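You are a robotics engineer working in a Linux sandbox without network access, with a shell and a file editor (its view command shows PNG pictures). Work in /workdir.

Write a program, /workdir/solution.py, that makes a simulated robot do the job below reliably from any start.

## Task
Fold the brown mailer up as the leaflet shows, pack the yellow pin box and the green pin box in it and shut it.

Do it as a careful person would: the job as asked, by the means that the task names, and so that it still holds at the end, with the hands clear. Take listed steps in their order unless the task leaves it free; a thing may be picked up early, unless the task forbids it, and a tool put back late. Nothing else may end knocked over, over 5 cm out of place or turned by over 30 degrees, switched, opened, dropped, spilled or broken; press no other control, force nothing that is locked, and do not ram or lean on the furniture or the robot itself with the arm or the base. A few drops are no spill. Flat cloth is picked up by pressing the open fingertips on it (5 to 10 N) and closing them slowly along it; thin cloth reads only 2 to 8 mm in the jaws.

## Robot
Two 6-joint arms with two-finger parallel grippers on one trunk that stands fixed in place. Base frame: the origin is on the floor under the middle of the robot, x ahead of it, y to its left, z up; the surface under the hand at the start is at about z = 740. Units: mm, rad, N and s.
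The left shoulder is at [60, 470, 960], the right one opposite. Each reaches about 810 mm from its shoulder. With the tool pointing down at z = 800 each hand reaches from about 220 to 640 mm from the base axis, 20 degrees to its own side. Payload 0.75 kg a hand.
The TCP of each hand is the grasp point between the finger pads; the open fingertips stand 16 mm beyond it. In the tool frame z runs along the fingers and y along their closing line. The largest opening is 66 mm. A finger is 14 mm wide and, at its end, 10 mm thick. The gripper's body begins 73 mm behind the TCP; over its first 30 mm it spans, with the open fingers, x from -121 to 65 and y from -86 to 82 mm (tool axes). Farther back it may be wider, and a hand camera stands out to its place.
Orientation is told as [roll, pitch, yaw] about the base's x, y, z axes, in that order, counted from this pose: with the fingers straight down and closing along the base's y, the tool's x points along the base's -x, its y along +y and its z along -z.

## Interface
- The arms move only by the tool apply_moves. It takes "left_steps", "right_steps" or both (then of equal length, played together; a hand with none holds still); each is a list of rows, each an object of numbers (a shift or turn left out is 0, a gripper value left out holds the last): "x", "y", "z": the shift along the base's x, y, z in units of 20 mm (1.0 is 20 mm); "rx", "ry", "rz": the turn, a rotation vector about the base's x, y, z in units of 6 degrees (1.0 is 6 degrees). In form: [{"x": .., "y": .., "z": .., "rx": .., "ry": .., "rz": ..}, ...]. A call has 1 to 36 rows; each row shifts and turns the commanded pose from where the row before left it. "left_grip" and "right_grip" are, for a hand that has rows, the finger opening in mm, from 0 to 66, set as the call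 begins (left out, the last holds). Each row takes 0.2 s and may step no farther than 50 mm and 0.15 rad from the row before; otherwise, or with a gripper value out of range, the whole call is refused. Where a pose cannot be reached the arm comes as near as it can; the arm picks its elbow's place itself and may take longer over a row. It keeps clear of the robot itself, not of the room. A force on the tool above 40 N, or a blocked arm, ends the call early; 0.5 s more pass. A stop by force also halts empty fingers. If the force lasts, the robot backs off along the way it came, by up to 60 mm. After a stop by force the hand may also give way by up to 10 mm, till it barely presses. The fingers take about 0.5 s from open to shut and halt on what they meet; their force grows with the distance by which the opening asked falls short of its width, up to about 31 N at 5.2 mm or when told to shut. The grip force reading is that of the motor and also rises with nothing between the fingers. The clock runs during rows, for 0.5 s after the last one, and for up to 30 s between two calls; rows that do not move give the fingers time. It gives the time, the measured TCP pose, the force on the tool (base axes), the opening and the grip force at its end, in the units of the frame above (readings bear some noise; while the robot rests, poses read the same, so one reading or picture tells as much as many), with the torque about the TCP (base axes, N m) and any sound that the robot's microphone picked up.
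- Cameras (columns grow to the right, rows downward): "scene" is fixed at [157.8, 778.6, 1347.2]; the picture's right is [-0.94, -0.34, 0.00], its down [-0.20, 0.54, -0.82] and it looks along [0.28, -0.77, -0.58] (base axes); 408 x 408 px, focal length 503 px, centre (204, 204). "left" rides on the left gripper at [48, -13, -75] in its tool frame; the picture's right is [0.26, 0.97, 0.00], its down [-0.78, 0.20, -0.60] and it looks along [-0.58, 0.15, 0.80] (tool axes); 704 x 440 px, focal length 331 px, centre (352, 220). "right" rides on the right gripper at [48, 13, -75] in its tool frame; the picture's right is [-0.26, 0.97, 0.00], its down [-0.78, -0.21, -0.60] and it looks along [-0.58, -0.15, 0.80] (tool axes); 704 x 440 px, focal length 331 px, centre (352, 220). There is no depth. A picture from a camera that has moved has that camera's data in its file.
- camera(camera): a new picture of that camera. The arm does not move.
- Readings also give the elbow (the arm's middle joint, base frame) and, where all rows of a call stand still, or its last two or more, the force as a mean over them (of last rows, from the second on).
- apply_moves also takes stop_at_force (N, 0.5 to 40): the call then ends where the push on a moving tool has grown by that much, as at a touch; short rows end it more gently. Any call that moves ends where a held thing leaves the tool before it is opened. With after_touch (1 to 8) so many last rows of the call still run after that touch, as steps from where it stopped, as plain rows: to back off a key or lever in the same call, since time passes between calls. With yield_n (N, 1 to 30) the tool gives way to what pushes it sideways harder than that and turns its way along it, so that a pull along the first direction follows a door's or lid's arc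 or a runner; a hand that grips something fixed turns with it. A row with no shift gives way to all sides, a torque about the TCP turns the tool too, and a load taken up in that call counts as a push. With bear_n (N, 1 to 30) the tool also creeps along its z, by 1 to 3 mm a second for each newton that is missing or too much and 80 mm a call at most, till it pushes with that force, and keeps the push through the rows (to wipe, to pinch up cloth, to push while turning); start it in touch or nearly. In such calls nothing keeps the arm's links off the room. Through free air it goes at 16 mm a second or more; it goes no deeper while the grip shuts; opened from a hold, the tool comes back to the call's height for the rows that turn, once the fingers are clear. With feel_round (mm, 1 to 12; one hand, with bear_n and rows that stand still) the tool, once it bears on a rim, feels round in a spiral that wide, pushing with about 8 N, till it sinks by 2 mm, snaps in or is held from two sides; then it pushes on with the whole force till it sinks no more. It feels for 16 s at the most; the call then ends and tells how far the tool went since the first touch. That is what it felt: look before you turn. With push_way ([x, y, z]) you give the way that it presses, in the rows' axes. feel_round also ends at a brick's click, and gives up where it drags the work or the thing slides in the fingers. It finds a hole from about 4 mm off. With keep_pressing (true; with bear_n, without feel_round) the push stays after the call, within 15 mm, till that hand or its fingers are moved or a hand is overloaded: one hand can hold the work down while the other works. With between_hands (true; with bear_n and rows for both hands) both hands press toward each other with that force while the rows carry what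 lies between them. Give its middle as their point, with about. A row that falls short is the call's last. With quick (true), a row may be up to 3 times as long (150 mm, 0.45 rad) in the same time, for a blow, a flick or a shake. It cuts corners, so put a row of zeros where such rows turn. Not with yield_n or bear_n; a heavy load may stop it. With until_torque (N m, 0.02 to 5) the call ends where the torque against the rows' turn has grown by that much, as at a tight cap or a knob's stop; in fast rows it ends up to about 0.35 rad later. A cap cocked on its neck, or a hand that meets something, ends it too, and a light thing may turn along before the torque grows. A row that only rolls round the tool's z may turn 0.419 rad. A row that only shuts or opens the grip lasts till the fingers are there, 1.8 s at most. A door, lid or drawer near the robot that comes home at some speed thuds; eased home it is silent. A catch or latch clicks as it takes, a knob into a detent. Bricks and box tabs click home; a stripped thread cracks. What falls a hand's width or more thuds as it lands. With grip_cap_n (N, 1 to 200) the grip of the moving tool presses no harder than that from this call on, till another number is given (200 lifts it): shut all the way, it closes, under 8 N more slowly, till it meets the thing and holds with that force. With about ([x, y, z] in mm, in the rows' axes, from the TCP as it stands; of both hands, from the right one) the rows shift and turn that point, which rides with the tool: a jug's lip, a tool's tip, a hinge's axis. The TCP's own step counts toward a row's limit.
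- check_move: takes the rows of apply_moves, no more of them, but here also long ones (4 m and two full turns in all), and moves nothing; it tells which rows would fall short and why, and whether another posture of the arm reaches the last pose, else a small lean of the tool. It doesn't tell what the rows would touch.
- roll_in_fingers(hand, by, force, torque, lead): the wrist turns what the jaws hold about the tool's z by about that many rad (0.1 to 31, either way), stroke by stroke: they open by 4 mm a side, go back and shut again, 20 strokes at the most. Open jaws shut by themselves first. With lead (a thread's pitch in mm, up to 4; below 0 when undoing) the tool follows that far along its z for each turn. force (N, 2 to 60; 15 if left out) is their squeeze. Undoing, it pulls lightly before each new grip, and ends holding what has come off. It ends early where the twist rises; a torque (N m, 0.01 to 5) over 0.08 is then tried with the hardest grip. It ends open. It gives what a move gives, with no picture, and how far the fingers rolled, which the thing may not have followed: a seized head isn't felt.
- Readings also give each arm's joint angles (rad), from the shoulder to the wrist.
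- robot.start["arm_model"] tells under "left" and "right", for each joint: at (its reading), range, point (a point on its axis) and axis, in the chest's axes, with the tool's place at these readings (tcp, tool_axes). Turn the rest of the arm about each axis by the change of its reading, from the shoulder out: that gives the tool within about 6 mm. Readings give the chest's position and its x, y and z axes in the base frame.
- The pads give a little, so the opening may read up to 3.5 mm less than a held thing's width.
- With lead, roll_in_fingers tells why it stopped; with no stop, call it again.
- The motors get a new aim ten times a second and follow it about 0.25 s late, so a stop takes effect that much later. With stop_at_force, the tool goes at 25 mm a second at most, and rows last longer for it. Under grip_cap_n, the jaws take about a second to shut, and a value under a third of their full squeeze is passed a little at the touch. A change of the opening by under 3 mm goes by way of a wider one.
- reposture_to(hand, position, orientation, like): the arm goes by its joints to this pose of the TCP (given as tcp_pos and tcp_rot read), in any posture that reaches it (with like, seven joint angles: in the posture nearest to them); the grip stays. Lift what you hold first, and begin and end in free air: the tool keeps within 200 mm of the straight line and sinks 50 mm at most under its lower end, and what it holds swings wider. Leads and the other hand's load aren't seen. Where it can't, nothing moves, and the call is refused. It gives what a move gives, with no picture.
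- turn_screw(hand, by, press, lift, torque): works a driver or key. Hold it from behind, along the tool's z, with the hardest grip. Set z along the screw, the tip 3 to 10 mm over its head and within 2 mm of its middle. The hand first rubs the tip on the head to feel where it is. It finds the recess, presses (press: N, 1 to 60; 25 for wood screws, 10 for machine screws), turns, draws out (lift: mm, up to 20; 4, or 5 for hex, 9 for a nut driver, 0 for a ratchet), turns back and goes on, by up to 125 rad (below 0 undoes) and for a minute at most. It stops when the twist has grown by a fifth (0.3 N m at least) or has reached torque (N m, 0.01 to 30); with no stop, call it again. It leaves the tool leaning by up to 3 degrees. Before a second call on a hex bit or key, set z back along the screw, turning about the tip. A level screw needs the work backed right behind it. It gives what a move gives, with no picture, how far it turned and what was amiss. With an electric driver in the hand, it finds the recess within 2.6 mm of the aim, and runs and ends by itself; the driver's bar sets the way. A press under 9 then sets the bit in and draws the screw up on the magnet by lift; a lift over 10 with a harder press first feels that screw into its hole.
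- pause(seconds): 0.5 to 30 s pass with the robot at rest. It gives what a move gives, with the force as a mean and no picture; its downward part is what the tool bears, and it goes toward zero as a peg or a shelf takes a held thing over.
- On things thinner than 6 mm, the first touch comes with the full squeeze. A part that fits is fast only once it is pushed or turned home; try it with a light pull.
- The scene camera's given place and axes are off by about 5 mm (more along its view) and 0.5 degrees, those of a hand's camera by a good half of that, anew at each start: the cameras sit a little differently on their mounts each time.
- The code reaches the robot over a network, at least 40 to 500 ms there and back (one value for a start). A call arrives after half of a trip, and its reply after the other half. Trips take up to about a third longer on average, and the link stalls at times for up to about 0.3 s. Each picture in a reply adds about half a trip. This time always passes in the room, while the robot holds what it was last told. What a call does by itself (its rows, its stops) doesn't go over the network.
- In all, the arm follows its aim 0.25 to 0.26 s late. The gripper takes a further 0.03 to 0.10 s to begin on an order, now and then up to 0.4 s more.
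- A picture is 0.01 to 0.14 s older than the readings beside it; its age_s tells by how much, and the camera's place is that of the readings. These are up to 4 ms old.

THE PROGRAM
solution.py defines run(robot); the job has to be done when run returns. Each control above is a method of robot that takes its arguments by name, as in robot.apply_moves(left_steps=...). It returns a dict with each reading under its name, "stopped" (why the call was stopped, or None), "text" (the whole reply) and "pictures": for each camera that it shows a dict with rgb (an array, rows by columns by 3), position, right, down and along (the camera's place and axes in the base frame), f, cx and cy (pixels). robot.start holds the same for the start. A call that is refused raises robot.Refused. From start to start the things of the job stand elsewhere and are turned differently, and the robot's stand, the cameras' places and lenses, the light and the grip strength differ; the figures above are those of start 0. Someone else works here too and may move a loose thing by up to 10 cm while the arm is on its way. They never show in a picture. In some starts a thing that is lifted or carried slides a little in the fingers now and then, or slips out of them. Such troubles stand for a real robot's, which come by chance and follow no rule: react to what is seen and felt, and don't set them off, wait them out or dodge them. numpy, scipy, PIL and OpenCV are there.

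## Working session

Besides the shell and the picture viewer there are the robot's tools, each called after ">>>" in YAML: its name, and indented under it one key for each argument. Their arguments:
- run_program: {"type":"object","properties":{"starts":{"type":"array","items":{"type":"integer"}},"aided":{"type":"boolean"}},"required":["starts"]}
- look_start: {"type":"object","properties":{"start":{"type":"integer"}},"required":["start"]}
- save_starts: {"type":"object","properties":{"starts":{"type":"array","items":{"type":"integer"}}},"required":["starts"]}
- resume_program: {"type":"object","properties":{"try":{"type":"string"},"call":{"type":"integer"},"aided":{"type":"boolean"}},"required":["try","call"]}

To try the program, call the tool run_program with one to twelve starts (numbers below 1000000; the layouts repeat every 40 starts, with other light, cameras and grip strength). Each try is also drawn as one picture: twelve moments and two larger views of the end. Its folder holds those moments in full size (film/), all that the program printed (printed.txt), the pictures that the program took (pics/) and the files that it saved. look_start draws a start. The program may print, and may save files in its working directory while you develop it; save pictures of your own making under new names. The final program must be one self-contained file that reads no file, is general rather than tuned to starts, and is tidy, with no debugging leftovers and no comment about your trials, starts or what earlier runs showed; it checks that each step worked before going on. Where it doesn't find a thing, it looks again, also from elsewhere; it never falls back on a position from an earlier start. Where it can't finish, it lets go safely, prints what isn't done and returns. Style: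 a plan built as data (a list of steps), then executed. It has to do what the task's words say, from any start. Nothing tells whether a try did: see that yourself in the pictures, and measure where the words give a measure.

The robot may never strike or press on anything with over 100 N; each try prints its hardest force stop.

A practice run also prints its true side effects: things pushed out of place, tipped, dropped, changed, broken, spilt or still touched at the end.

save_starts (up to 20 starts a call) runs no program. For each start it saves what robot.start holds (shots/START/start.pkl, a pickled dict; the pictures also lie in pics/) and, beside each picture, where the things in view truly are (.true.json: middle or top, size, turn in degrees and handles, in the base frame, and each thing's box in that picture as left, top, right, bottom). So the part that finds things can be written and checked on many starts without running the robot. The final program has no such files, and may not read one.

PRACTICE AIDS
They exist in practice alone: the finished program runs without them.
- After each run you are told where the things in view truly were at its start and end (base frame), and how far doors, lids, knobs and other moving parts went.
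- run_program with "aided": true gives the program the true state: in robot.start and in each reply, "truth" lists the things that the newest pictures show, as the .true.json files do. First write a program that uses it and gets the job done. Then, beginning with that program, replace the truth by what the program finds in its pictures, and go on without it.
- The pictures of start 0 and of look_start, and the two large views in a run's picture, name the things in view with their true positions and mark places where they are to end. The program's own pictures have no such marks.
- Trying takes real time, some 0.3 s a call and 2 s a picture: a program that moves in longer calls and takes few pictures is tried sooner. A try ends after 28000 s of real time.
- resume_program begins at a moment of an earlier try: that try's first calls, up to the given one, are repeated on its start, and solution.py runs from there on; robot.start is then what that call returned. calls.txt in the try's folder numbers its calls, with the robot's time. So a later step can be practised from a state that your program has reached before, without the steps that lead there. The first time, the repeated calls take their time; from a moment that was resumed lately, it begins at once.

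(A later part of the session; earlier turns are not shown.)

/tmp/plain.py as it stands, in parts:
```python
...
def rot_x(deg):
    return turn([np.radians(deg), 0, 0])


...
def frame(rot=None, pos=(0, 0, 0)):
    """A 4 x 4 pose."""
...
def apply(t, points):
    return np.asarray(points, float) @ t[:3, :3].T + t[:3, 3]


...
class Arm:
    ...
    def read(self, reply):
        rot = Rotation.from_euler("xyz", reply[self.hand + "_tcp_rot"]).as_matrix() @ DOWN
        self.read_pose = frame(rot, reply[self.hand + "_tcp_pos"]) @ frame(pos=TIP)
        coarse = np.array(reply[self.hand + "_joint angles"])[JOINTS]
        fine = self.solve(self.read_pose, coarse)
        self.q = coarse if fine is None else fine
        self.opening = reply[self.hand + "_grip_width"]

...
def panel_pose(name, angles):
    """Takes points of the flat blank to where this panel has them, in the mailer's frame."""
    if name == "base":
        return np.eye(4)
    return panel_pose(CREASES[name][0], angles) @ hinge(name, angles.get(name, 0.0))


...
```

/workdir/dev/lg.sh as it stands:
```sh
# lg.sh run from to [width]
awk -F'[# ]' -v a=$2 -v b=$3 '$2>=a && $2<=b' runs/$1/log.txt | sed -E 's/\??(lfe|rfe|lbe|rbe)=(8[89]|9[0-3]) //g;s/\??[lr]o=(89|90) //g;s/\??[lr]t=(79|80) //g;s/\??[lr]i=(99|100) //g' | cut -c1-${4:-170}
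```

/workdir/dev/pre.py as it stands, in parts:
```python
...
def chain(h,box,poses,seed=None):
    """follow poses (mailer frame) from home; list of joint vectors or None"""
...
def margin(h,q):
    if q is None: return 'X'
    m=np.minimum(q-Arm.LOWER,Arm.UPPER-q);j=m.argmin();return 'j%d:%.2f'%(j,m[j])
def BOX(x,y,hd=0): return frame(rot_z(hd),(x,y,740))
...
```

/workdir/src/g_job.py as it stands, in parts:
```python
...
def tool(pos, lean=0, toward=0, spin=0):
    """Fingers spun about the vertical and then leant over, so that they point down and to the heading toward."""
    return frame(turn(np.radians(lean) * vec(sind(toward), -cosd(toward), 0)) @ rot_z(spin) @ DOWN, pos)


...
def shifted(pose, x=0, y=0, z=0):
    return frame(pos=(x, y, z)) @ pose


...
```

```bash
cd /workdir && cat src/a_kin.py src/b_hands.py src/d_mailer.py
```

```text
import re
from collections import namedtuple
from contextlib import suppress
from functools import lru_cache
from itertools import chain

import cv2
import numpy as np
from scipy import ndimage
from scipy.spatial.transform import Rotation

HANDS = ("left", "right")
CAMERAS = ("scene", *HANDS)
SIDE = {"left": 1, "right": -1}
OTHER = {"left": "right", "right": "left"}
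DOWN = np.diag([-1.0, 1.0, -1.0])   # tool axes with the fingers straight down
TIP = np.array([0.0, 0.0, 15.0])    # middle between the fingertips' ends, in the tool frame
JOINTS = [0, 1, 3, 4, 5, 6]         # the readings list a seventh joint that never moves
UP = np.array([0.0, 0.0, 1.0])


class Trouble(Exception):
    """A step cannot be carried out, or did not work."""


# ------------------------------------------------------------------ geometry

def vec(*values):
    return np.array(values, float)


def unit(v):
    return np.asarray(v, float) / np.linalg.norm(v)


def skew(a):
    return np.array([[0, -a[2], a[1]], [a[2], 0, -a[0]], [-a[1], a[0], 0]], float)


def turn(rotvec):
    return cv2.Rodrigues(np.asarray(rotvec, float))[0]


def rotvec(rot):
    return Rotation.from_matrix(rot).as_rotvec()


def rot_x(deg):
    return turn([np.radians(deg), 0, 0])


def rot_y(deg):
    return turn([0, np.radians(deg), 0])


def rot_z(deg):
    return turn([0, 0, np.radians(deg)])


def orthonormal(m):
    u, _, v = np.linalg.svd(m)
    return u @ v


def frame(rot=None, pos=(0, 0, 0)):
    """A 4 x 4 pose."""
    t = np.eye(4)
    if rot is not None:
        t[:3, :3] = rot
    t[:3, 3] = pos
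    return t


def inverse(t):
    return frame(t[:3, :3].T, -t[:3, :3].T @ t[:3, 3])


def apply(t, points):
    return np.asarray(points, float) @ t[:3, :3].T + t[:3, 3]


def gap(a, b):
    """The shift and the rotation vector that lead from pose a to pose b."""
    return np.r_[b[:3, 3] - a[:3, 3], rotvec(b[:3, :3] @ a[:3, :3].T)]


def moved(t, step):
    return frame(turn(step[3:]) @ t[:3, :3], t[:3, 3] + step[:3])


def heading(t):
    return np.degrees(np.arctan2(t[1, 0], t[0, 0]))


def cosd(deg):
    return np.cos(np.radians(deg))


def sind(deg):
    return np.sin(np.radians(deg))


# ------------------------------------------------------------------ one arm

class Arm:
    """Kinematics of one arm, its reading errors, and the commands that cancel its friction and sag.

    All poses are those of the point between the fingertips' ends, with the tool's axes.
    """

    MASSES = ((1, 0.79, 1, 2, 0.7), (2, 0.32, 2, 4, 0.35), (3, 0.41, 2, 4, 0.85), (4, 0.72, 4, 5, 0.9))
    STIFFNESS = np.array([220, 260, 600, 55, 220, 40]) * 1000.0    # N mm per rad
    LOADED = np.array([0, 0.27, 0.4, 0, 0, 0])      # growth of each joint's friction per N m that it bears
    LOWER = np.array([-3.0, -1.75, 0.2, -3.0, -1.78, -3.0])
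    UPPER = np.array([3.0, 1.18, 3.05, 3.0, 2.15, 3.0])

    def __init__(self, start, hand):
        model = start["arm_model"][hand]
        chest = frame(np.array(start["chest axes"]).T, start["chest position"])
        self.hand = hand
        self.home = np.array(model["at"])[JOINTS]
        self.points = apply(chest, np.array(model["point"])[JOINTS])
        self.axes = np.array([unit(chest[:3, :3] @ model["axis"][j]) for j in JOINTS])
        self.tool = chest @ frame(orthonormal(np.array(model["tool_axes"]).T), model["tcp"]) @ frame(pos=TIP)
        self.offset = np.zeros(6)       # true minus read joint angles
        self.mount = np.eye(4)          # correction of the hand camera's pose in the tool frame
        self.read(start)
        self.goal = self.q.copy()       # where the joints were last meant to be
        self.aim = self.forward(self.q)[0]      # the sum of all rows sent so far
        self.slip = np.zeros(6)         # which way each joint's friction is loaded, -1 to 1
        self.push = np.zeros(3)         # the force that the fingertips are to put on what they touch
        # Servo model, learnt on the way: offset of the aim (6), friction band (6), sag per N m (6).
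        self.servo = np.r_[0, 0, 9, np.radians([-0.85 * SIDE[hand], -0.7, 0]),
                           np.radians([0.12, 0.44, 0.24, 0.22, 0.25, 0.15]), np.radians([0, 0.2, 0.07, 0.3, 0.6, 0])]
        self.aim_doubt = np.r_[3, 3, 5, np.radians([0.5, 0.5, 0.3])] ** 2
        self.servo_cov = np.diag(np.r_[self.aim_doubt, np.radians([0.04, 0.09, 0.07, 0.06, 0.06, 0.06]) ** 2,
                                       np.radians([0, 0.05, 0.05, 0.3, 0.3, 0]) ** 2])

    def forward(self, q):
        """Pose, Jacobian and the joints' places for joint angles q."""
        rot, pos = np.eye(3), np.zeros(3)
        points, axes = np.empty((6, 3)), np.empty((6, 3))
        for j in range(6):
            points[j], axes[j] = rot @ self.points[j] + pos, rot @ self.axes[j]
            rot = rot @ turn(self.axes[j] * (q[j] - self.home[j]))
            pos = points[j] - rot @ self.points[j]
        pose = frame(rot, pos) @ self.tool
        return pose, np.vstack([np.cross(axes, pose[:3, 3] - points).T, axes.T]), points

    def solve(self, pose, seed):
        """Joint angles near the seed that give the pose, or None."""
        q = np.array(seed, float)
        for _ in range(40):
            now, jac, _ = self.forward(q)
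            error = gap(now, pose)
            if abs(error[:3]).max() < 0.05 and abs(error[3:]).max() < 3e-4:
                return q
            step = np.linalg.lstsq(jac, error, rcond=None)[0]
            q += step * min(1.0, 0.35 / abs(step).max())
        return None

    def joints_for(self, pose, seed):
        """The readings at which the hand truly has this pose, or None if it is out of reach."""
        q = self.solve(pose, seed + self.offset)
        if q is None or (q - self.offset < self.LOWER).any() or (q - self.offset > self.UPPER).any():
            return None
        return q - self.offset

    def read(self, reply):
        rot = Rotation.from_euler("xyz", reply[self.hand + "_tcp_rot"]).as_matrix() @ DOWN
        self.read_pose = frame(rot, reply[self.hand + "_tcp_pos"]) @ frame(pos=TIP)
        coarse = np.array(reply[self.hand + "_joint angles"])[JOINTS]
        fine = self.solve(self.read_pose, coarse)
        self.q = coarse if fine is None else fine
        self.opening = reply[self.hand + "_grip_width"]

    @property
    def pose(self):
        """Where the hand truly is."""
        return self.forward(self.q + self.offset)[0]

    @property
    def goal_pose(self):
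        return self.forward(self.goal + self.offset)[0]

    def _loads(self, q):
        """Pose, Jacobian, the arm's weight on each joint (N m) and the factor by which its friction has grown."""
        pose, jac, points = self.forward(q)
        load = np.zeros(6)
        for link, mass, a, b, share in self.MASSES:
            arms = points[a] + share * (points[b] - points[a]) - points[:link + 1]
            load[:link + 1] += (np.cross(arms, [0, 0, -0.00981 * mass]) * jac[3:, :link + 1].T).sum(1)
        return pose, jac, load, 1 + self.LOADED * abs(load - self.push @ jac[:3] / 1000)

    def _lead_terms(self, q):
        """How far the aim must lead the joints at q, as a linear map of the servo model."""
        pose, jac, load, friction = self._loads(q)
        carried = np.eye(6)
        carried[3:, 3:] = pose[:3, :3] @ self.tool[:3, :3].T
        return pose, np.c_[-carried, jac * self.slip * friction, -jac * load], jac

    def rows_for(self, path):
        """Rows that take the joints along the path."""
        rows = []
        tcp = frame(pos=-TIP)
        for q in path:
            self.slip = np.clip(self.slip + (q - self.goal) / 0.0006, -1, 1)
            self.goal = q
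            pose, terms, jac = self._lead_terms(q)
            aim = moved(pose, terms @ self.servo + jac @ (self.push @ jac[:3] / self.STIFFNESS))
            step = gap(self.aim @ tcp, aim @ tcp)
            step *= min(1.0, 49 / max(np.linalg.norm(step[:3]), 1e-9), 0.148 / max(np.linalg.norm(step[3:]), 1e-9))
            self.aim = moved(self.aim @ tcp, step) @ frame(pos=TIP)
            rows.append(dict(zip(("x", "y", "z", "rx", "ry", "rz"),
                                 map(float, np.r_[step[:3] / 20, np.degrees(step[3:]) / 6]))))
        return rows

    def learn(self, before):
        """Update the servo model after a move through free air."""
        pose, terms, jac = self._lead_terms(self.q)
        sliding = (self.q - before) * self.slip > 0.002
        self.servo_cov[:6, :6] += np.diag(self.aim_doubt) * 0.01
        noise = np.diag(np.r_[0.8, 0.8, 0.8, 0.003, 0.003, 0.003] ** 2)
        doubt = terms[:, 6:12] * self.servo[6:12] * np.where(sliding, 0.2, 1.2)
        noise += doubt @ doubt.T
        surprise, spread = gap(pose, self.aim) - terms @ self.servo, terms @ self.servo_cov @ terms.T + noise
        spread *= max(1.0, surprise @ np.linalg.solve(spread, surprise) / 12)
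        gain = self.servo_cov @ terms.T @ np.linalg.inv(spread)
        self.servo += gain @ surprise
        self.servo_cov -= gain @ terms @ self.servo_cov

    def lose_aim(self):
        """The controller has set its aim so that the arm stays where it stands."""
        self.goal, self.slip = self.q.copy(), np.zeros(6)
        self.servo[:6] = 0
        pose, terms, _ = self._lead_terms(self.q)
        self.aim = moved(pose, 0.85 * terms @ self.servo)
        self.servo_cov[:6], self.servo_cov[:, :6] = 0, 0
        self.servo_cov[:6, :6] = np.diag(self.aim_doubt) * 20


# ------------------------------------------------------------------ both hands

# Corners of the gripper's rail and of the things mounted beside it, in the fingertip frame.
GRIPPER_BODY = np.array([(x, y * side, -back) for side in (1, -1) for x, y, backs in (
    (-33, 86, (88, 120)), (25, 86, (88, 120)), (-119, 27, (107, 155)), (65, 26, (84, 110))) for back in backs])


class Hands:
    """Moves the two hands along paths of true poses and takes pictures."""

    def __init__(self, robot):
        self.robot = robot
        self.arms = {hand: Arm(robot.start, hand) for hand in HANDS}
        self.reply = robot.start
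        self.clicks = 0
        self.casts = {}     # the card's tint in each camera

    def _call(self, **arguments):
        """Send rows and take in the reply. Returns why the call was stopped, if it was."""
        self.reply = self.robot.apply_moves(**arguments)
        self.clicks += str(self.reply.get("heard", "")).count("click")
        short = [key for key in self.reply if "out of reach" in key]
        stopped = self.reply["stopped"] or (short[0] if short else "")
        for hand, arm in self.arms.items():
            arm.read(self.reply)
            if stopped and ("left the tool" not in stopped or hand + "_steps" in arguments):
                arm.lose_aim()
        return stopped

    def _send(self, paths, free, **options):
        before = {hand: self.arms[hand].q for hand in paths}
        stopped = self._call(**{hand + "_steps": self.arms[hand].rows_for(path) for hand, path in paths.items()},
                             **options)
        if "left the tool" in stopped:      # card sliding between the fingers counts as that
            row = int(re.search(r"row (\d+)", stopped)[1])
            self._send({hand: path[row - 1:] for hand, path in paths.items()}, free, **options)
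        elif stopped:
            raise Trouble("a move was stopped: " + stopped)
        else:
            for hand in set(free) & set(paths):
                self.arms[hand].learn(before[hand])

    def trace(self, ways, step, seeds=None):
        """Joint paths, of equal length, along straight pieces through each hand's poses."""
        paths = {hand: [] for hand in ways}
        seeds = dict(seeds or {hand: self.arms[hand].goal for hand in ways})
        last = {hand: self.arms[hand].forward(seeds[hand] + self.arms[hand].offset)[0] for hand in ways}
        for k in range(max(map(len, ways.values()))):
            gaps = {hand: gap(last[hand], way[min(k, len(way) - 1)]) for hand, way in ways.items()}
            count = max(max(np.linalg.norm(g[:3]) / step, np.linalg.norm(g[3:]) / min(0.11, 0.015 * step))
                        for g in gaps.values())
            count = max(1, int(np.ceil(count - 0.05)))
            for hand, g in gaps.items():
                for share in np.arange(1, count + 1) / count:
                    q = self.arms[hand].joints_for(moved(last[hand], g * share), seeds[hand])
                    if q is None or abs(q - seeds[hand]).max() > 0.7:
                        raise Trouble("the %s hand cannot reach a place that it needs" % hand)
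                    paths[hand].append(q)
                    seeds[hand] = q
                last[hand] = moved(last[hand], g)
        return paths

    def play(self, paths, free=(), grips=None, **options):
        options.update({hand + "_grip": float(width) for hand, width in (grips or {}).items()})
        length = len(next(iter(paths.values())))
        calls = -(-length // 36)
        for k in range(calls):
            part = slice(k * length // calls, (k + 1) * length // calls)
            self._send({hand: path[part] for hand, path in paths.items()}, free, **options)

    def move(self, ways, step=25, touching=(), push=None, grips=None, settle=None, **options):
        """Move each hand through its poses, step mm a row. Hands that are touching something keep their push."""
        ways = {hand: way if isinstance(way, list) else [way] for hand, way in ways.items()}
        push = push or {}
        free = [hand for hand in ways if hand not in touching and hand not in push]
        for hand in ways:
            self.arms[hand].push = np.array(push.get(hand, (0, 0, 0)), float)
            if hand not in touching:
                self.arms[hand].goal = self.arms[hand].q.copy()
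        self.play(self.trace(ways, step), free, grips, **options)
        for _ in range(3 if settle else 0):
            off = [hand for hand in free if np.linalg.norm(gap(self.arms[hand].pose, ways[hand][-1])[:3]) > settle]
            if not off:
                break
            self.move({hand: ways[hand][-1] for hand in off}, step=2)

    def bear(self, hand, force):
        """Lean on what the hand touches or holds, without moving it."""
        arm = self.arms[hand]
        arm.push = np.array(force, float)
        arm.slip = np.clip(arm.slip + arm.push @ arm.forward(arm.goal)[1][:3] / 200, -1, 1)
        self.play({hand: [arm.goal] * 2})

    def grip(self, grips, **options):
        """Set the openings while the hands stand still."""
        for hand, width in grips.items():
            options.update({hand + "_steps": [{"x": 0.0}], hand + "_grip": float(width)})
        if "left the tool" in self._call(**options):
            self._call(**options)

    def reaches(self, hand, way, spare=0.1):
        """Whether the hand can follow these poses, with some range to spare and clear of the robot's own frame."""
        try:
            path = np.array(self.trace({hand: way}, 40)[hand])
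        except Trouble:
            return False
        arm = self.arms[hand]
        body = np.vstack([apply(arm.forward(q + arm.offset)[0], GRIPPER_BODY) for q in path])
        return (np.minimum(path - arm.LOWER, arm.UPPER - path).min() > spare
                and not ((body[:, 0] < 195) & (body[:, 2] < 848)).any())

    def wait(self, seconds):
        self.robot.pause(seconds=seconds)

    def look(self, name):
        return View(self.robot.camera(camera=name)["pictures"][name], self.arms, name, self.casts)


# ------------------------------------------------------------------ the mailer as a jointed model

def crease_table():
    """Each panel's parent, and a point on its crease and the crease's direction in the flat blank."""
    table = {"front wall": ("base", (-51.5, 0), (0, 1)), "back wall": ("base", (51.5, 0), (0, -1)),
             "lid": ("back wall", (106.3, 0), (0, -1)), "tuck flap": ("lid", (206.1, 0), (0, -1))}
    for hand, side in SIDE.items():
        for name, parent, y in (("front ear", "front wall", 89.8), ("back ear", "back wall", 89.8),
                                ("lid wing", "lid", 82.0), ("outer wall", "base", 93.2),
                                ("wall top", hand + " outer wall", 148.2), ("inner wall", hand + " wall top", 155.2)):
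            table[hand + " " + name] = (parent, (0, side * y), (side, 0))
    return table


CREASES = crease_table()


@lru_cache(maxsize=4096)
def hinge(name, angle):
    _, point, axis = CREASES[name]
    rot, point = turn(np.radians(angle) * vec(*axis, 0)), vec(*point, CARD / 2)
    return frame(rot, point - rot @ point)


def panel_pose(name, angles):
    """Takes points of the flat blank to where this panel has them, in the mailer's frame."""
    if name == "base":
        return np.eye(4)
    return panel_pose(CREASES[name][0], angles) @ hinge(name, angles.get(name, 0.0))


def lineage(name):
    """The creases between a panel and the base."""
    return [] if name == "base" else [name] + lineage(CREASES[name][0])


def panel_table():
    """Each panel's corners in the flat blank."""
    def mirrored(half):
        return half + [(x, -y) for x, y in half[::-1]]

    table = {"base": mirrored([(-51.5, 93.2), (51.5, 93.2)]),
             "front wall": mirrored([(-106.3, 89.8), (-51.5, 89.8)]),
             "back wall": mirrored([(51.5, 89.8), (106.3, 89.8)]),
             "lid": mirrored([(106.3, 82), (206.1, 82)]),
             "tuck flap": mirrored([(206.1, 77.5), (236, 77.5), (244.8, 75), (251.6, 69), (255.8, 60.4)])}
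    ear = [(53, 89.8), (53, 134), (56, 137.2), (88.3, 137.2), (103, 112), (104.3, 89.8)]
    sided = {"back ear": ear, "front ear": [(-x, y) for x, y in ear[::-1]],
             "lid wing": [(110, 82), (116.8, 100.7), (129, 112.9), (151.7, 128.1), (184.2, 128.1), (200.1, 82)],
             "outer wall": [(-51.5, 93.2), (-51.5, 148.2), (51.5, 148.2), (51.5, 93.2)],
             "wall top": [(-48.9, 148.2), (-48.6, 155.2), (48.6, 155.2), (48.9, 148.2)],
             "inner wall": [(-48.6, 155.2), (-45.8, 208.1), (45.8, 208.1), (48.6, 155.2)]}
    for name, corners in sided.items():
        table["left " + name] = corners
        table["right " + name] = [(x, -y) for x, y in corners[::-1]]
    return {name: np.array(corners, float) for name, corners in table.items()}


def slab(corners, height):
    return np.array([(x, y, z) for z in (0, height) for x, y in corners], float)


def rim_samples(corners):
    """Points along a panel's edges on both faces, each with its edge's direction and a direction out of the card."""
    samples = []
    for a, b in zip(corners, np.roll(corners, -1, 0)):
        length, along = np.linalg.norm(b - a), unit(b - a)
        out = vec(along[1], -along[0]) * np.sign((a - corners.mean(0)) @ (along[1], -along[0]))
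        samples += [[(*(a + along * s), z), (*along, 0), (*out, np.sign(z - 1))]
                    for s in np.arange(2.5, length - 2, 4) for z in (0, CARD)]
    return np.array(samples)


PANELS = panel_table()
SLABS = {name: slab(corners, CARD) for name, corners in PANELS.items()}
RIMS = {name: rim_samples(corners) for name, corners in PANELS.items()}
```

```bash
cd /workdir && cat dev/dry.py dev/harness.py; python dev/dry.py -c 38
```

```text
# dry run of the plan on an ideal robot: dry.py [-c] STARTS
import sys,pickle,os,numpy as np,traceback,glob,json
from scipy.spatial.transform import Rotation as Rot
from scipy.spatial import cKDTree
sys.path.insert(0,'/workdir/dev');import shape
SRC=''.join(open(f).read() for f in sorted(glob.glob('/workdir/src/*.py')));open('/tmp/plain.py','w').write(SRC)
COLL='-c' in sys.argv
def dry(S):
    G={};exec(compile(SRC,'/tmp/plain.py','exec'),G);frame,apply,inverse=G['frame'],G['apply'],G['inverse']
    st=pickle.load(open(f'/workdir/shots/{S}/start.pkl','rb'))
    T={t['name']:t for c in('scene','left','right') for t in json.load(open(f'/workdir/shots/{S}/pics/000_{c}.true.json'))['things']}
    cur={};orig=G['Arm'].rows_for;NOW={};W={};LOW=[];J=[];notes=[]
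    def rows_for(self,path): cur[self.hand]=(self,path);return orig(self,path)
    G['Arm'].rows_for=rows_for;G['Arm'].learn=lambda s,b:None
    m=T['brown mailer']
    G['spot_blank']=lambda v:frame(G['rot_z']((m['yaw']+180)%180-90),[*m['centre'][:2],740]);G['learn_casts']=lambda *a:0
    G['spot_pin']=lambda v,n,f:J[0].pins.get(n,frame(G['rot_z'](T[n+' pin box']['yaw']),[*T[n+' pin box']['centre'][:2],740]))
    G['fit_mailer']=lambda v,b,a,u:G['Fit'](b,a,1);G['Hands'].look=lambda s,n:None
    def survey(job):
        for stop in G['SURVEY']: job.hands.move({h:G['survey_pose'](job,h,*stop) for h in G['HANDS']},step=45)
        return []
    G['survey']=survey;G['PLAN'][3]=G['PLAN'][3]._replace(action=survey)
    if os.environ.get('OFF'):
        def bring(job,x): job.box=G['slid'](G['work_spot'](job,x),*map(float,os.environ['OFF'].split(',')));job.observe()
        G['bring']=bring
    def pinch(job,h,a,b,what): job.hands.grip({h:(a+b)/2})
    G['Job'].pinch=pinch
    def where(): 
        f=[x for x in traceback.extract_stack() if x.filename=='/tmp/plain.py' and x.name not in('move','play','_send','_call','grip','carry','pinch','bear')];return '%s:%d'%(f[-1].name,f[-1].lineno)
    def get_clear(job):
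        e=sys.exc_info()[1];raise SystemExit('%s %s'%(e,[(x.name,x.lineno) for x in traceback.extract_tb(e.__traceback__) if x.name not in('move','trace','carry_out')]))
    G['get_clear']=get_clear
    def cloud(a,q,w):
        P,Jc,pts=a.forward(q+a.offset);B=apply(P,shape.body(a.hand));F=apply(P,shape.fingers(w))
        ring=np.array([[np.cos(t),np.sin(t)] for t in np.arange(0,6.28,.5)]);ax=G["unit"](pts[3]-pts[4]);u=np.cross(ax,[0,0,1]);u/=np.linalg.norm(u);v=np.cross(ax,u)
        return F,np.vstack([B]+[pts[4]+ax*s+32*ring@np.array([u,v]) for s in range(0,280,12)])
    def check(k,last):
        worst={};job=J[0];key=where()
        for i in range(max(len(cur[h][1]) for h in('left','right') if h+'_steps' in k)):
            for h in('left','right'):
                if h+'_steps' not in k: continue
                q=cur[h][1][i];NOW[h]=cloud(cur[h][0],q,k.get(h+'_grip',last[h+'_grip_width']));P=np.vstack(NOW[h])
                mg=np.minimum(q-G['Arm'].LOWER,G['Arm'].UPPER-q)
                for name,d in(('shelf',np.maximum(P[:,0]-188,np.maximum(P[:,2]-838,792-P[:,2])).min()-8),('table',NOW[h][1][:,2].min()-745),('j%d'%mg.argmin(),(mg.min()-.12)*100)):
                    worst[h[0]+' '+name]=min(worst.get(h[0]+' '+name,99),d)
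                if not key.startswith(('pick','park','pack')): LOW.append((key,P[P[:,2]<740+22]))
                if COLL and job.box is not None:
                    P=apply(inverse(job.box),P)
                    for kk,nn in shape.LONG.items():
                        pp=G['panel_pose'](nn,job.angles)
                        if nn not in job.unsure and not any(G['CREASES'].get(G['CREASES'][nn][0],[0])[0]==u or G['CREASES'][nn][0]==u for u in job.unsure) and (pp[2,2]<.99 or pp[2,3]>9):
                            dd=shape.panel_dist(G,P,nn,job.angles);worst[h[0]+':'+kk]=min(worst.get(h[0]+':'+kk,99),dd.min()-3)
                            if '-v' in sys.argv and dd.min()<1 and kk[1:]=='w' and (key,kk) not in notes: notes.append((key,kk));print(key,kk,round(job.angles[nn]),P[dd.argmin()].round(),'tip',(inverse(job.box)@cur[h][0].forward(q)[0])[:3,3].round(),'in tool',apply(inverse(cur[h][0].forward(q)[0])@job.box,P[dd.argmin()]).round())
            if len(NOW)==2: worst['hands']=min(worst.get('hands',99),cKDTree(np.vstack(NOW['left'])[::2]).query(np.vstack(NOW['right'])[::2],distance_upper_bound=40)[0].min()-12)
        for a,v in worst.items():
            if v<0: W.setdefault(key,{})[a]=min(round(v),W.get(key,{}).get(a,0))
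    class R:
        class Refused(Exception):pass
        start=st;last={k:v for k,v in st.items() if k!='pictures'};n=0
        def apply_moves(s,**k):
            r=dict(s.last);r['heard']='click' if k.get('grip_cap_n')==5 else '';s.n+=1
            if any(k.get(h+'_steps')==[{'x':0.0}] for h in('left','right')):
                r.update({h+'_grip_width':k[h+'_grip'] for h in('left','right') if h+'_grip' in k});r['time']+=1;s.last=r;return r
            if COLL or step[0]<4 or step[0] in(12,13): check(k,r)
            for h in('left','right'):
                if h+'_steps' in k:
                    a,p=cur[h];P=a.forward(p[-1])[0]@frame(pos=-G['TIP']);n=len(p);assert 0<n<=36
                    r[h+'_tcp_pos']=list(P[:3,3]);r[h+'_tcp_rot']=list(Rot.from_matrix(P[:3,:3]@G['DOWN']).as_euler('xyz'))
                    r[h+'_joint angles']=list(np.insert(p[-1],2,0));r[h+'_grip_width']=k.get(h+'_grip',r[h+'_grip_width'])
            r['time']+=.2*n+.7;s.last=r;return r
        def pause(s,seconds): s.last['time']+=seconds;return s.last
    r=R();job=G['Job'](r);J.append(job);step=[0]
    try:
        for k,s in enumerate(G['PLAN']):
            if not COLL and (3<k<12 or k>13):
                if k==4:
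                    job.box=G['work_spot'](job,G['MIDDLE']);job.angles.update(shape.ang(F=90,B=88,lo=90,lt=80,li=99,ro=90,rt=80,ri=99));step[0]=k;job.observe()
                continue
            step[0]=k;n=r.n;G['carry_out'](job,s)
            if k==0 and '-l' in sys.argv: list(job.look_around())
            if r.n>n and k in(1,2): notes.append('park%s%s'%(s.arguments[0][0],job.pins[s.arguments[0]][:2,3].round()))
        print(S,'ok t%d n%d'%(r.last['time'],r.n),*notes,'' if COLL else W or '')
    except (SystemExit,G['Trouble']) as e: print(S,'FAIL step',step[0],e,*notes)
    if COLL:
        for k,v in W.items():
            if os.environ.get('OFF'): v={a:b for a,b in v.items() if ':' not in a}
            if v: print('WARN',k,v)
        Z={}
        for key,P in LOW:
            P=P[abs(P[:,1]+20)>150]
            if len(P): Z.setdefault(key,[]).append(P)
        if '-z' in sys.argv:
            for key,P in Z.items(): P=np.vstack(P);print('LOW',key,'x',P[:,0].min().round(),P[:,0].max().round(),'|y|',abs(P[:,1]+20).max().round(),'z',(P[:,2].min()-740).round())
for S in [a for a in sys.argv[1:] if a[0]!='-']: dry(int(S))


# ================================================================== development harness
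import pickle, base64, sys, time, traceback, zlib
np.set_printoptions(precision=1, suppress=True, linewidth=200)
LOG = open("log.txt", "w"); BRIEF = open("brief.txt", "w")
def log(*a): print(*a, file=LOG, flush=True)
def brief(*a): print(*a, file=BRIEF, flush=True); log("==", *a)
def fmt(v, d=0): return "(" + ",".join("%.*f" % (d, x + 0.) for x in v).replace("-0,", "0,") + ")"
JOB = None

class Spy:
    def __init__(self, robot, n=0):
        self.r, self.n, self.start, self.Refused = robot, n, robot.start, robot.Refused
        self.truth = {t["name"]: t for t in robot.start.get("truth", [])}
        self.fresh = set(self.truth); self.last = robot.start
    def __getattr__(self, name):
        f = getattr(self.r, name)
        def call(**kw):
            self.n += 1
            r = f(**kw)
            self.last = {**self.last, **r}
            if r.get("heard"): (log if r["heard"] == "click" or "click" in str(r["heard"]) else brief)("#%d HEARD" % self.n, r["heard"])
            if r.get("stopped"): (log if "left the tool" in r["stopped"] else brief)("#%d STOP" % self.n, r["stopped"][:70])
            new = {t["name"]: t for t in r.get("truth", [])}
            self.truth.update(new); self.fresh = set(new)
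            return r
        return call

SHORT = {"front wall": "F", "back wall": "B", "lid": "L", "tuck flap": "T", "left front ear": "lfe", "right front ear": "rfe",
         "left back ear": "lbe", "right back ear": "rbe", "left outer wall": "lo", "left wall top": "lt", "left inner wall": "li",
         "right outer wall": "ro", "right wall top": "rt", "right inner wall": "ri", "left lid wing": "lw", "right lid wing": "rw"}
def true_angles(spy): return {k: spy.truth["brown mailer " + k]["now"] for k in SHORT if "brown mailer " + k in spy.truth}
def angle_text(a, spy=None):
    return " ".join("%s%s=%.0f" % ("?" if spy and "brown mailer " + k not in spy.fresh else "", SHORT[k], a[k]) for k in SHORT if abs(a.get(k, 0)) > 1.5)
def truth_text(spy):
    m = spy.truth.get("brown mailer")
    return angle_text(true_angles(spy), spy) + (" M=%s/%d/%s" % (fmt(m["centre"]), m["yaw"] + 90, m["tilt"]) if m else "")
def true_box(spy):
    T = spy.truth; m = T["brown mailer"]; yaws = [m["yaw"] + 90]
    for n, off in (("front wall", -90), ("back wall", 90), ("left outer wall", 0), ("right outer wall", 180)):
        if "brown mailer " + n in spy.fresh:
            a = T["brown mailer " + n]["axis"]; yaws.append(np.degrees(np.arctan2(a[1], a[0])) + off)
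    return frame(rot_z(np.mean((np.array(yaws) + 90) % 180 - 90)), [m["centre"][0], m["centre"][1], 740])
def true_pin(spy, name):
    t = spy.truth[name + " pin box"]
    return frame(rot_z(t["yaw"]), (t["centre"][0], t["centre"][1], t["foot_top_z"][0]))

def caller():
    f = [x for x in traceback.extract_stack() if x.filename.endswith("solution.py") and x.name not in ("move", "play", "_send", "_call", "call", "grip", "caller", "pinch", "carry", "logged_call", "bear")]
    return "%s:%d" % (f[-1].name, f[-1].lineno)
_call = Hands._call
def logged_call(self, **k):
    r = _call(self, **k)
    if JOB and JOB.box is not None:
        inv = inverse(JOB.box); s = ""
        for h, a in self.arms.items():
            if h + "_steps" in k: s += " %s%s e%s F%s w%.0f" % (h[0].upper(), fmt((inv @ a.pose)[:3, 3]), fmt(inv[:3, :3] @ (a.pose[:3, 3] - a.goal_pose[:3, 3])), fmt(inv[:3, :3] @ self.robot.last[h + "_force"]), a.opening)
        log("#%d %s%s | %s" % (self.robot.n, caller(), s, truth_text(self.robot)))
    return r
Hands._call = logged_call

def arm_state(job): return {h: dict(a.__dict__) for h, a in job.arms.items()}
def view_state(v):
    d = {k: x for k, x in v.__dict__.items() if k in ("focal", "centre", "given", "q", "opening", "on_tool")}
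    d.update(sum=zlib.crc32(np.ascontiguousarray(v.rgb).tobytes()), hand=v.arm and v.arm.hand, name=v.name, casts=dict(v.casts))
    return d
RECORDS = []
def record(kind, views, **more):
    spy = JOB.hands.robot
    RECORDS.append(pickle.dumps(dict(kind=kind, n=spy.n, views=[view_state(v) for v in views], arms=arm_state(JOB), truth=dict(spy.truth), fresh=set(spy.fresh), shift=JOB.shift, box=JOB.box, angles=dict(JOB.angles), **more)))
    pickle.dump(RECORDS, open("records.pkl", "wb"))

def checkpoint(k, job):
    spy = job.hands.robot
    state = {a: b for a, b in job.__dict__.items() if a not in ("hands", "arms")}; state["casts"] = job.hands.casts
    pickle.dump((spy.n, k, state, arm_state(job), spy.truth), open("ck_%02d.pkl" % k, "wb"))

def restore(robot):
    n, k, state, arms, truth = pickle.loads(base64.b64decode(RESUME))
    job = Job.__new__(Job); job.hands = Hands.__new__(Hands); job.hands.arms = job.arms = {}
    job.__dict__.update(state)
    for h, d in arms.items():
        a = job.arms[h] = Arm.__new__(Arm); a.__dict__.update(d); a.read(robot.start); a.servo_cov[:6, :6] += np.diag(a.aim_doubt) * 20
    job.hands.clicks = 0; job.hands.casts = job.casts; job.hands.robot = Spy(robot, n); job.hands.reply = robot.start
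    truth.update(job.hands.robot.truth); job.hands.robot.truth = truth
    return k, job

real = {n: globals().get(n) for n in ("fit_mailer", "spot_pin", "survey", "get_clear", "bring")}
def fit_mailer(views, box, angles, unsure):
    spy = JOB.hands.robot; record("mailer", views, unsure=dict(unsure), prior=(box, dict(angles)))
    if "truth" in MODE: return Fit(JOB.shift @ true_box(spy), {**angles, **true_angles(spy)}, 1)
    b, a, q = fit = real["fit_mailer"](views, box, angles, unsure)
    if spy.truth:
        e = gap(JOB.shift @ true_box(spy), b); ta = true_angles(spy)
        bad = " ".join("%s:%.0f/%.0f" % (SHORT[k], a[k], ta[k]) for k in ta if abs(a[k] - ta[k]) > (4 if k.endswith(("t wall", "k wall")) else 16) and "brown mailer " + k in spy.fresh)
        (brief if abs(e[:2]).max() > 6 or abs(e[5]) > .05 or bad or q < .8 else log)("#%d fit err %s %.1f q%.2f %s" % (spy.n, fmt(e[:2], 1), np.degrees(e[5]), q, bad))
    else: (brief if q < .8 else log)("#%d fit %s %.1f q%.2f %s" % (spy.n, fmt(b[:3, 3]), heading(b), q, angle_text(a)))
    return fit
def spot_pin(views, name, floor):
    spy = JOB.hands.robot; record("pin", views, name=name, floor=floor)
    p = real["spot_pin"](views, name, floor)
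    if p is None: brief("#%d no %s pin" % (spy.n, name))
    elif name + " pin box" in spy.truth:
        t = JOB.shift @ true_pin(spy, name); e = (p - t)[:2, 3]; h = (heading(p) - heading(t) + 90) % 180 - 90
        (brief if abs(e).max() > 15 or abs(h) > 8 else log)("#%d %s pin err %s %.0f" % (spy.n, name, fmt(e), h))
    else: log("#%d %s pin %s %.0f" % (spy.n, name, fmt(p[:3, 3]), heading(p)))
    return p
def survey(job):
    views = real["survey"](job); spy = job.hands.robot
    if spy.truth:
        B = true_box(spy); job.shift = frame(pos=(job.box - B)[:3, 3]); log("survey shift", fmt(gap(B, job.box)[:3], 1), "%.1f" % (heading(job.box) - heading(B)), *[fmt(np.degrees(a.offset), 1) for a in job.arms.values()])
    record("survey", views)
    return views
PLAN[3] = PLAN[3]._replace(action=survey)
TRIES = [0]
def counted(f):
    def g(*a): TRIES[0] += 1; return f(*a)
    return g
PLAN = [s._replace(action=counted(s.action)) for s in PLAN]
def get_clear(job):
    e = sys.exc_info()[1]
    if e: brief("#%d TROUBLE" % job.hands.robot.n, str(e)[:90], [("%s:%d" % (x.name, x.lineno)) for x in traceback.extract_tb(e.__traceback__) if x.name not in ("move", "play", "_send", "carry_out", "trace", "g")], truth_text(job.hands.robot))
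    real["get_clear"](job)

def run(robot):
    global JOB
    if RESUME: first, JOB = restore(robot)
    else: first, JOB = 0, Job(Spy(robot)); JOB.shift = np.eye(4)
    spy = JOB.hands.robot
    for k in range(first, min(len(PLAN), STOP)):
        checkpoint(k, JOB); n = spy.n; TRIES[0] = 0
        try: carry_out(JOB, PLAN[k])
        except Trouble as e:
            brief("FAILED", k, PLAN[k].title, e); print("FAILED", k, PLAN[k].title, e); break
        if spy.n > n: (brief if TRIES[0] > 1 or k in (4, 5, 17) else log)("%d %s #%d t%.0f x%d" % (k, PLAN[k].title[-18:], spy.n, spy.last["time"], TRIES[0]), truth_text(spy) or angle_text(JOB.angles))
    else:
        if STOP < len(PLAN): checkpoint(STOP, JOB)
        print("DONE")
38 ok t610 n275 parky[312. 270.] parkg[ 312. -280.] 
WARN crease_back:1207 {'r:rw': -4}
WARN slide:1018 {'l:lbe': -4, 'r:rbe': -4}
WARN crease_front:1249 {'r shelf': -3}
WARN hold_back:1100 {'r:L': -4, 'r:rw': -4, 'l:L': -3, 'l:lw': -3}
WARN hold_front:1081 {'r:F': -3, 'l:F': -3, 'l:lw': -4}
WARN fold_ear:1300 {'l shelf': -6, 'r shelf': -6}
WARN fold_side_wall:1338 {'l:F': -3, 'r:F': -3, 'r:rt': -1, 'r:ri': -2}
WARN fold_side_wall:1340 {'l:F': -3, 'r:F': -3, 'r:rt': -1, 'r:ri': 0}
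WARN fold_side_wall:1346 {'r:rfe': -4, 'l:lfe': -4}
WARN fold_side_wall:1348 {'r:rfe': -2, 'l:lfe': -2}
WARN drag:1029 {'l:F': -4}
WARN bend_tuck:1379 {'r:rw': -4}
WARN hold_front:1078 {'l:lw': -4}
WARN let_front_go:1088 {'l:lw': -1}
WARN shut_lid:1428 {'r j2': -4}
WARN shut_lid:1434 {'l:B': -4}
WARN shut_lid:1438 {'l:B': -3}
WARN shut_lid:1444 {'l:B': -1}
```

```bash
cd /workdir && for o in 13,16,5 -13,-16,-5 13,-16,-5 -13,16,5; do echo "== $o"; OFF=$o python dev/dry.py -c 38; done; python dev/dry.py $(seq 0 39) | cut -c1-200
```

```text
== 13,16,5
38 FAIL step 17 the right hand cannot reach a place that it needs [('shut_lid', 1428)] parky[312. 270.] parkg[ 312. -280.]
WARN pry:1125 {'r j1': -1}
WARN pry:1126 {'r j1': -2}
WARN pry:1127 {'r j1': -4}
WARN pry:1131 {'r j1': -4}
WARN pry:1132 {'r j1': -4}
WARN pry:1134 {'r j1': -1}
WARN crease_back:1205 {'r j1': -1}
WARN crease_back:1207 {'r j1': -8}
WARN crease_back:1213 {'r j1': -6}
WARN lift_off:1063 {'l shelf': 0}
WARN fold_ear:1300 {'r j1': -9, 'l shelf': -9}
WARN fold_ear:1302 {'r j1': -6, 'l shelf': -1}
== -13,-16,-5
38 ok t588 n260 parky[312. 270.] parkg[ 312. -280.] 
WARN pry:1125 {'r shelf': -4}
WARN pry:1126 {'r shelf': -4}
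WARN pry:1127 {'r shelf': -1}
WARN crease_front:1249 {'r shelf': -13}
WARN crease_front:1253 {'r shelf': -9}
WARN crease_front:1257 {'r shelf': -5, 'r j5': 0}
WARN fold_ear:1300 {'l j1': -5, 'l shelf': -5, 'r shelf': -14}
WARN fold_ear:1302 {'l j1': -3, 'r shelf': -14}
WARN fold_ear:1299 {'r shelf': -1}
WARN pack:1574 {'r shelf': -2}
WARN pack:1577 {'r shelf': -1}
WARN shut_lid:1433 {'l j1': -1}
== 13,-16,-5
38 FAIL step 6 the left hand cannot reach a place that it needs [('fold_ear', 1300)] parky[312. 270.] parkg[ 312. -280.]
WARN press_down:1054 {'l j1': -4}
WARN press_down:1055 {'l j1': -6}
WARN press_down:1056 {'l j1': -6}
WARN lift_off:1063 {'l j1': -4}
WARN fold_ear:1299 {'l j1': -2}
== -13,16,5
38 FAIL step 17 the right hand cannot reach a place that it needs [('shut_lid', 1428)] parky[312. 270.] parkg[ 312. -280.]
WARN press_down:1054 {'l shelf': -23, 'l j5': -1}
WARN press_down:1055 {'l shelf': -19, 'l j5': -3}
WARN press_down:1056 {'l shelf': -19, 'l j5': -3}
WARN lift_off:1063 {'l shelf': -23, 'l j5': -1}
WARN pry:1125 {'r shelf': -11}
WARN pry:1126 {'r shelf': -12}
WARN pry:1127 {'r shelf': -10}
WARN pry:1131 {'r shelf': -4}
WARN crease_front:1249 {'r shelf': -17}
WARN crease_front:1253 {'r shelf': -14}
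WARN crease_front:1257 {'r shelf': -10}
WARN fold_ear:1300 {'r j1': 0, 'l shelf': -14, 'r shelf': -5}
WARN fold_ear:1299 {'l shelf': -1}
WARN fold_ear:1302 {'l shelf': -14}
WARN pack:1574 {'l shelf': -2}
WARN pack:1577 {'l shelf': -1}
0 ok t104 n48 parkg[ 312. -280.] 
1 ok t87 n39 
2 ok t130 n57 parky[312. 290.] parkg[ 312. -280.] 
3 ok t125 n57 parky[312. 350.] parkg[ 312. -280.] 
4 ok t109 n48 parky[312. 240.] 
5 ok t115 n48 parky[312. 240.] 
6 ok t107 n48 parkg[ 312. -280.] 
7 ok t109 n49 parkg[ 312. -280.] 
8 ok t123 n53 parky[312. 240.] 
9 ok t93 n40 
10 ok t106 n48 parkg[ 312. -280.] 
11 ok t104 n48 parkg[ 312. -280.] 
12 ok t107 n48 parky[312. 280.] 
13 ok t124 n57 parky[312. 300.] parkg[ 312. -280.] 
14 ok t121 n49 parkg[ 312. -280.] 
15 ok t90 n40 
16 ok t103 n48 parky[312. 240.] 
17 ok t109 n48 parky[312. 240.] 
18 ok t102 n48 parkg[ 312. -280.] 
19 ok t127 n57 parky[312. 240.] parkg[ 312. -280.] 
20 ok t107 n48 parky[312. 240.] 
21 ok t85 n39 
22 ok t110 n48 parky[312. 240.] 
23 ok t115 n49 parkg[ 312. -280.] 
24 ok t107 n48 parky[312. 240.] 
25 ok t109 n48 parky[312. 240.] 
26 ok t115 n49 parky[312. 240.] {'pick:1505': {'l shelf': -2}, 'pick:1506': {'l shelf': -6}, 'park:1541': {'l shelf': -4}}
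27 ok t106 n48 parky[312. 240.] 
28 ok t101 n48 parkg[ 312. -290.] {'slide:1016': {'r shelf': -1}, 'slide:1017': {'r shelf': -1}}
29 ok t121 n57 parky[312. 240.] parkg[ 312. -310.] 
30 ok t109 n49 parky[312. 240.] 
31 ok t113 n48 parky[312. 240.] 
32 ok t128 n57 parky[312. 250.] parkg[ 312. -280.] 
33 ok t107 n48 parky[312. 240.] 
34 ok t108 n49 parkg[ 312. -300.] 
35 ok t105 n48 parkg[ 312. -300.] 
36 ok t113 n48 parky[312. 240.] 
37 ok t114 n48 parky[312. 240.] 
38 ok t130 n57 parky[312. 270.] parkg[ 312. -280.] 
39 ok t115 n49 parky[312. 240.] 
```

```bash
cd /workdir && cat dev/pre.py; bash dev/lg.sh 061_start24 0 1000 | grep -n "shut_lid" | cut -c1-230; ls runs | tail
```

```text
import sys,pickle,glob
sys.path.insert(0,'dev');import shape
exec(''.join(open(f).read() for f in sorted(glob.glob('src/*.py'))))
np.set_printoptions(precision=2,suppress=True,linewidth=200)
st=pickle.load(open('shots/38/start.pkl','rb'));A={h:Arm(st,h) for h in HANDS}
ang=shape.ang
def clear(*a,**k): return shape.clear(globals(),*a,**k)
def chain(h,box,poses,seed=None):
    """follow poses (mailer frame) from home; list of joint vectors or None"""
    a=A[h];q=a.home.copy() if seed is None else seed;last=a.forward(q)[0];out=[]
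    for T in poses:
        g=gap(last,box@T);n=int(max(np.linalg.norm(g[:3])/30,np.linalg.norm(g[3:])/.12))+1;r=q
        for s in np.arange(1,n+1)/n:
            r2=a.solve(moved(last,g*s),r)
            if r2 is None or abs(r2-r).max()>.7: r=None;break
            r=r2
        out.append(r)
        if r is not None: q,last=r,box@T
    return out
def margin(h,q):
    if q is None: return 'X'
    m=np.minimum(q-Arm.LOWER,Arm.UPPER-q);j=m.argmin();return 'j%d:%.2f'%(j,m[j])
def BOX(x,y,hd=0): return frame(rot_z(hd),(x,y,740))
def mind(h,T,w,angles,names):
    P=np.vstack([apply(T,shape.fingers(w)),apply(T,shape.body(h))]);G=globals()
    return {k:shape.panel_dist(G,P,shape.LONG[k],angles).min() for k in names}
def tablegap(h,T): return apply(T,shape.body(h))[:,2].min()
414:#455 shut_lid:1421 R(47,-1,186) e(1,-1,-3) F(-15,-21,-6) w0 | ?F=90 B=87 T=57 lw=100 rw=99 M=(362,-19,741)/0/0
415:#456 shut_lid:1424 R(-44,13,124) e(2,-1,2) F(2,3,10) w0 | F=90 B=91 L=34 T=94 lw=100 rw=99 M=(355,-7,741)/2/0
416:#457 shut_lid:1426 L(74,16,42) e(-1,1,2) F(-16,11,7) w0 | F=90 B=91 L=35 T=94 lw=100 rw=99 M=(355,-7,741)/2/0
417:#458 shut_lid:1427 L(61,15,40) e(0,-1,1) F(17,-12,-11) w0 | F=90 B=91 L=36 T=94 lw=100 rw=99 M=(355,-7,741)/2/0
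418:#459 shut_lid:1431 L(61,16,38) e(-2,0,-2) F(0,-1,3) w0 R(-43,4,112) e(0,4,6) F(8,21,2) w0 | F=90 B=91 L=40 T=96 lw=100 rw=99 M=(361,-13,741)/5/0
419:#460 shut_lid:1431 L(64,16,39) e(1,0,-1) F(10,-6,-9) w0 R(-37,2,102) e(0,2,5) F(0,7,9) w0 | F=90 B=91 L=44 T=113 lw=100 rw=99 M=(362,-14,741)/6/0
420:#461 shut_lid:1431 L(63,15,39) e(0,0,-0) F(19,-11,-12) w0 R(-37,2,102) e(0,2,5) F(-12,-15,3) w0 | F=90 B=91 L=44 T=114 lw=100 rw=99 M=(362,-14,741)/6/0
421:#462 shut_lid:1431 L(63,16,39) e(0,0,-0) F(11,-7,-9) w0 R(-41,1,90) e(1,1,3) F(-1,5,9) w0 | F=90 B=91 L=52 T=117 lw=100 rw=99 M=(362,-14,741)/6/0
422:#463 shut_lid:1431 L(64,16,40) e(0,1,0) F(15,-7,-10) w0 R(-45,1,77) e(0,1,2) F(-1,7,8) w0 | F=90 B=91 L=60 T=117 lw=100 rw=99 M=(363,-14,741)/6/0
423:#464 shut_lid:1431 L(64,16,39) e(0,0,0) F(-7,9,7) w0 R(-49,0,62) e(2,0,2) F(-1,4,8) w0 | F=90 B=91 L=69 T=114 lw=100 rw=99 M=(363,-15,741)/6/0
424:#465 shut_lid:1434 L(89,171,42) e(0,1,2) F(14,-6,-11) w0 R(-68,2,112) e(0,2,1) F(-1,-3,-8) w0 | F=90 ?B=91 L=71 T=103 lw=100 rw=99 M=(364,-15,741)/6/0
425:#466 shut_lid:1436 R(-3,-7,108) e(0,0,1) F(-12,-18,-1) w0 | F=90 B=91 L=71 T=103 lw=100 rw=99 M=(364,-15,741)/6/0
426:#467 shut_lid:1437 R(-16,-7,76) e(1,0,1) F(3,4,8) w0 | F=90 B=91 L=76 T=101 lw=100 rw=99 M=(364,-15,741)/6/0
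427:#468 shut_lid:1438 R(-18,-8,56) e(1,-1,-2) F(1,0,8) w0 | F=89 B=91 L=91 T=88 lw=100 rw=99 M=(364,-15,741)/6/0
428:#469 shut_lid:1439 R(-16,-6,110) e(1,1,-0) F(-2,-2,-8) w0 | F=89 B=91 L=91 T=88 lw=100 rw=99 M=(364,-15,741)/6/0
059_start22
059_start38
059_start5
060_start22
060_start38
060_start5
061_start11
061_start22
061_start24
061_start5
```

```bash
cd /workdir && cat > /tmp/t.py <<'E'
exec(open('dev/pre.py').read())
def finger_on(name, lid, tuck, x, lean, finger, off,y,roll):
    spot = apply(panel_pose(name, {"back wall": 90, "lid": lid, "tuck flap": tuck}), (x, y, -off))
    return frame(rot_x(roll),spot)@tool((0,0,0), lean, 0, 90) @ frame(pos=(0, 22 * finger, 0))
for y,r0 in((7,0),(0,0),(0,12),(7,12),(0,18)):
  for B in (BOX(357,-20),BOX(370,-4,5),BOX(344,-36,-5)):
    def on_tuck(lid, tuck, off=0): return finger_on("tuck flap", lid, tuck, 235, np.interp(lid + tuck, (70, 185), (3, 17)), -1, off,y,np.interp(lid,(0,45),(r0,0)))
    over=on_tuck(0,55,18)
    P=[tool((-20, -150, 200), 15, 45, 90),shifted(over,z=15),over,on_tuck(0,55),on_tuck(13,63),on_tuck(25,72),on_tuck(38,80),on_tuck(45,120),on_tuck(69,114)]
    print(y,r0,[margin('right',q) for q in chain('right',B,P)])
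E
python /tmp/t.py
```

```text
7 0 ['j1:1.13', 'X', 'j2:0.20', 'j1:0.31', 'j1:0.42', 'j1:0.48', 'j1:0.52', 'j1:0.51', 'j1:0.48']
7 0 ['j1:1.05', 'X', 'X', 'X', 'j1:0.28', 'j1:0.40', 'j1:0.45', 'j1:0.45', 'j1:0.44']
7 0 ['j2:1.05', 'j1:0.41', 'j1:0.42', 'j1:0.45', 'j1:0.51', 'j1:0.56', 'j1:0.57', 'j1:0.56', 'j1:0.53']
0 0 ['j1:1.13', 'j2:0.22', 'j1:0.29', 'j1:0.35', 'j1:0.44', 'j1:0.51', 'j1:0.54', 'j1:0.53', 'j1:0.50']
0 0 ['j1:1.05', 'X', 'X', 'X', 'j1:0.32', 'j1:0.42', 'j1:0.47', 'j1:0.47', 'j1:0.46']
0 0 ['j2:1.05', 'j1:0.45', 'j1:0.45', 'j1:0.48', 'j1:0.54', 'j1:0.58', 'j1:0.60', 'j1:0.58', 'j1:0.55']
0 12 ['j1:1.13', 'j1:0.51', 'j1:0.51', 'j1:0.53', 'j1:0.56', 'j1:0.57', 'j1:0.56', 'j1:0.53', 'j1:0.50']
0 12 ['j1:1.05', 'j1:0.35', 'j1:0.36', 'j1:0.41', 'j1:0.46', 'j1:0.50', 'j1:0.50', 'j1:0.47', 'j1:0.46']
0 12 ['j2:1.05', 'j1:0.63', 'j1:0.62', 'j1:0.63', 'j1:0.65', 'j1:0.65', 'j1:0.62', 'j1:0.58', 'j1:0.55']
7 12 ['j1:1.13', 'j1:0.48', 'j1:0.48', 'j1:0.51', 'j1:0.54', 'j1:0.55', 'j1:0.54', 'j1:0.51', 'j1:0.48']
7 12 ['j1:1.05', 'j1:0.30', 'j1:0.32', 'j1:0.38', 'j1:0.43', 'j1:0.47', 'j1:0.47', 'j1:0.45', 'j1:0.44']
7 12 ['j2:1.05', 'j1:0.60', 'j1:0.60', 'j1:0.61', 'j1:0.62', 'j1:0.62', 'j1:0.60', 'j1:0.56', 'j1:0.53']
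0 18 ['j1:1.13', 'j1:0.58', 'j1:0.58', 'j1:0.59', 'j1:0.61', 'j1:0.60', 'j1:0.57', 'j1:0.53', 'j1:0.50']
0 18 ['j1:1.05', 'j1:0.45', 'j1:0.45', 'j1:0.48', 'j1:0.51', 'j1:0.53', 'j1:0.51', 'j1:0.47', 'j1:0.46']
0 18 ['j2:1.05', 'j1:0.69', 'j1:0.68', 'j1:0.69', 'j1:0.69', 'j1:0.67', 'j1:0.63', 'j1:0.58', 'j1:0.55']
```

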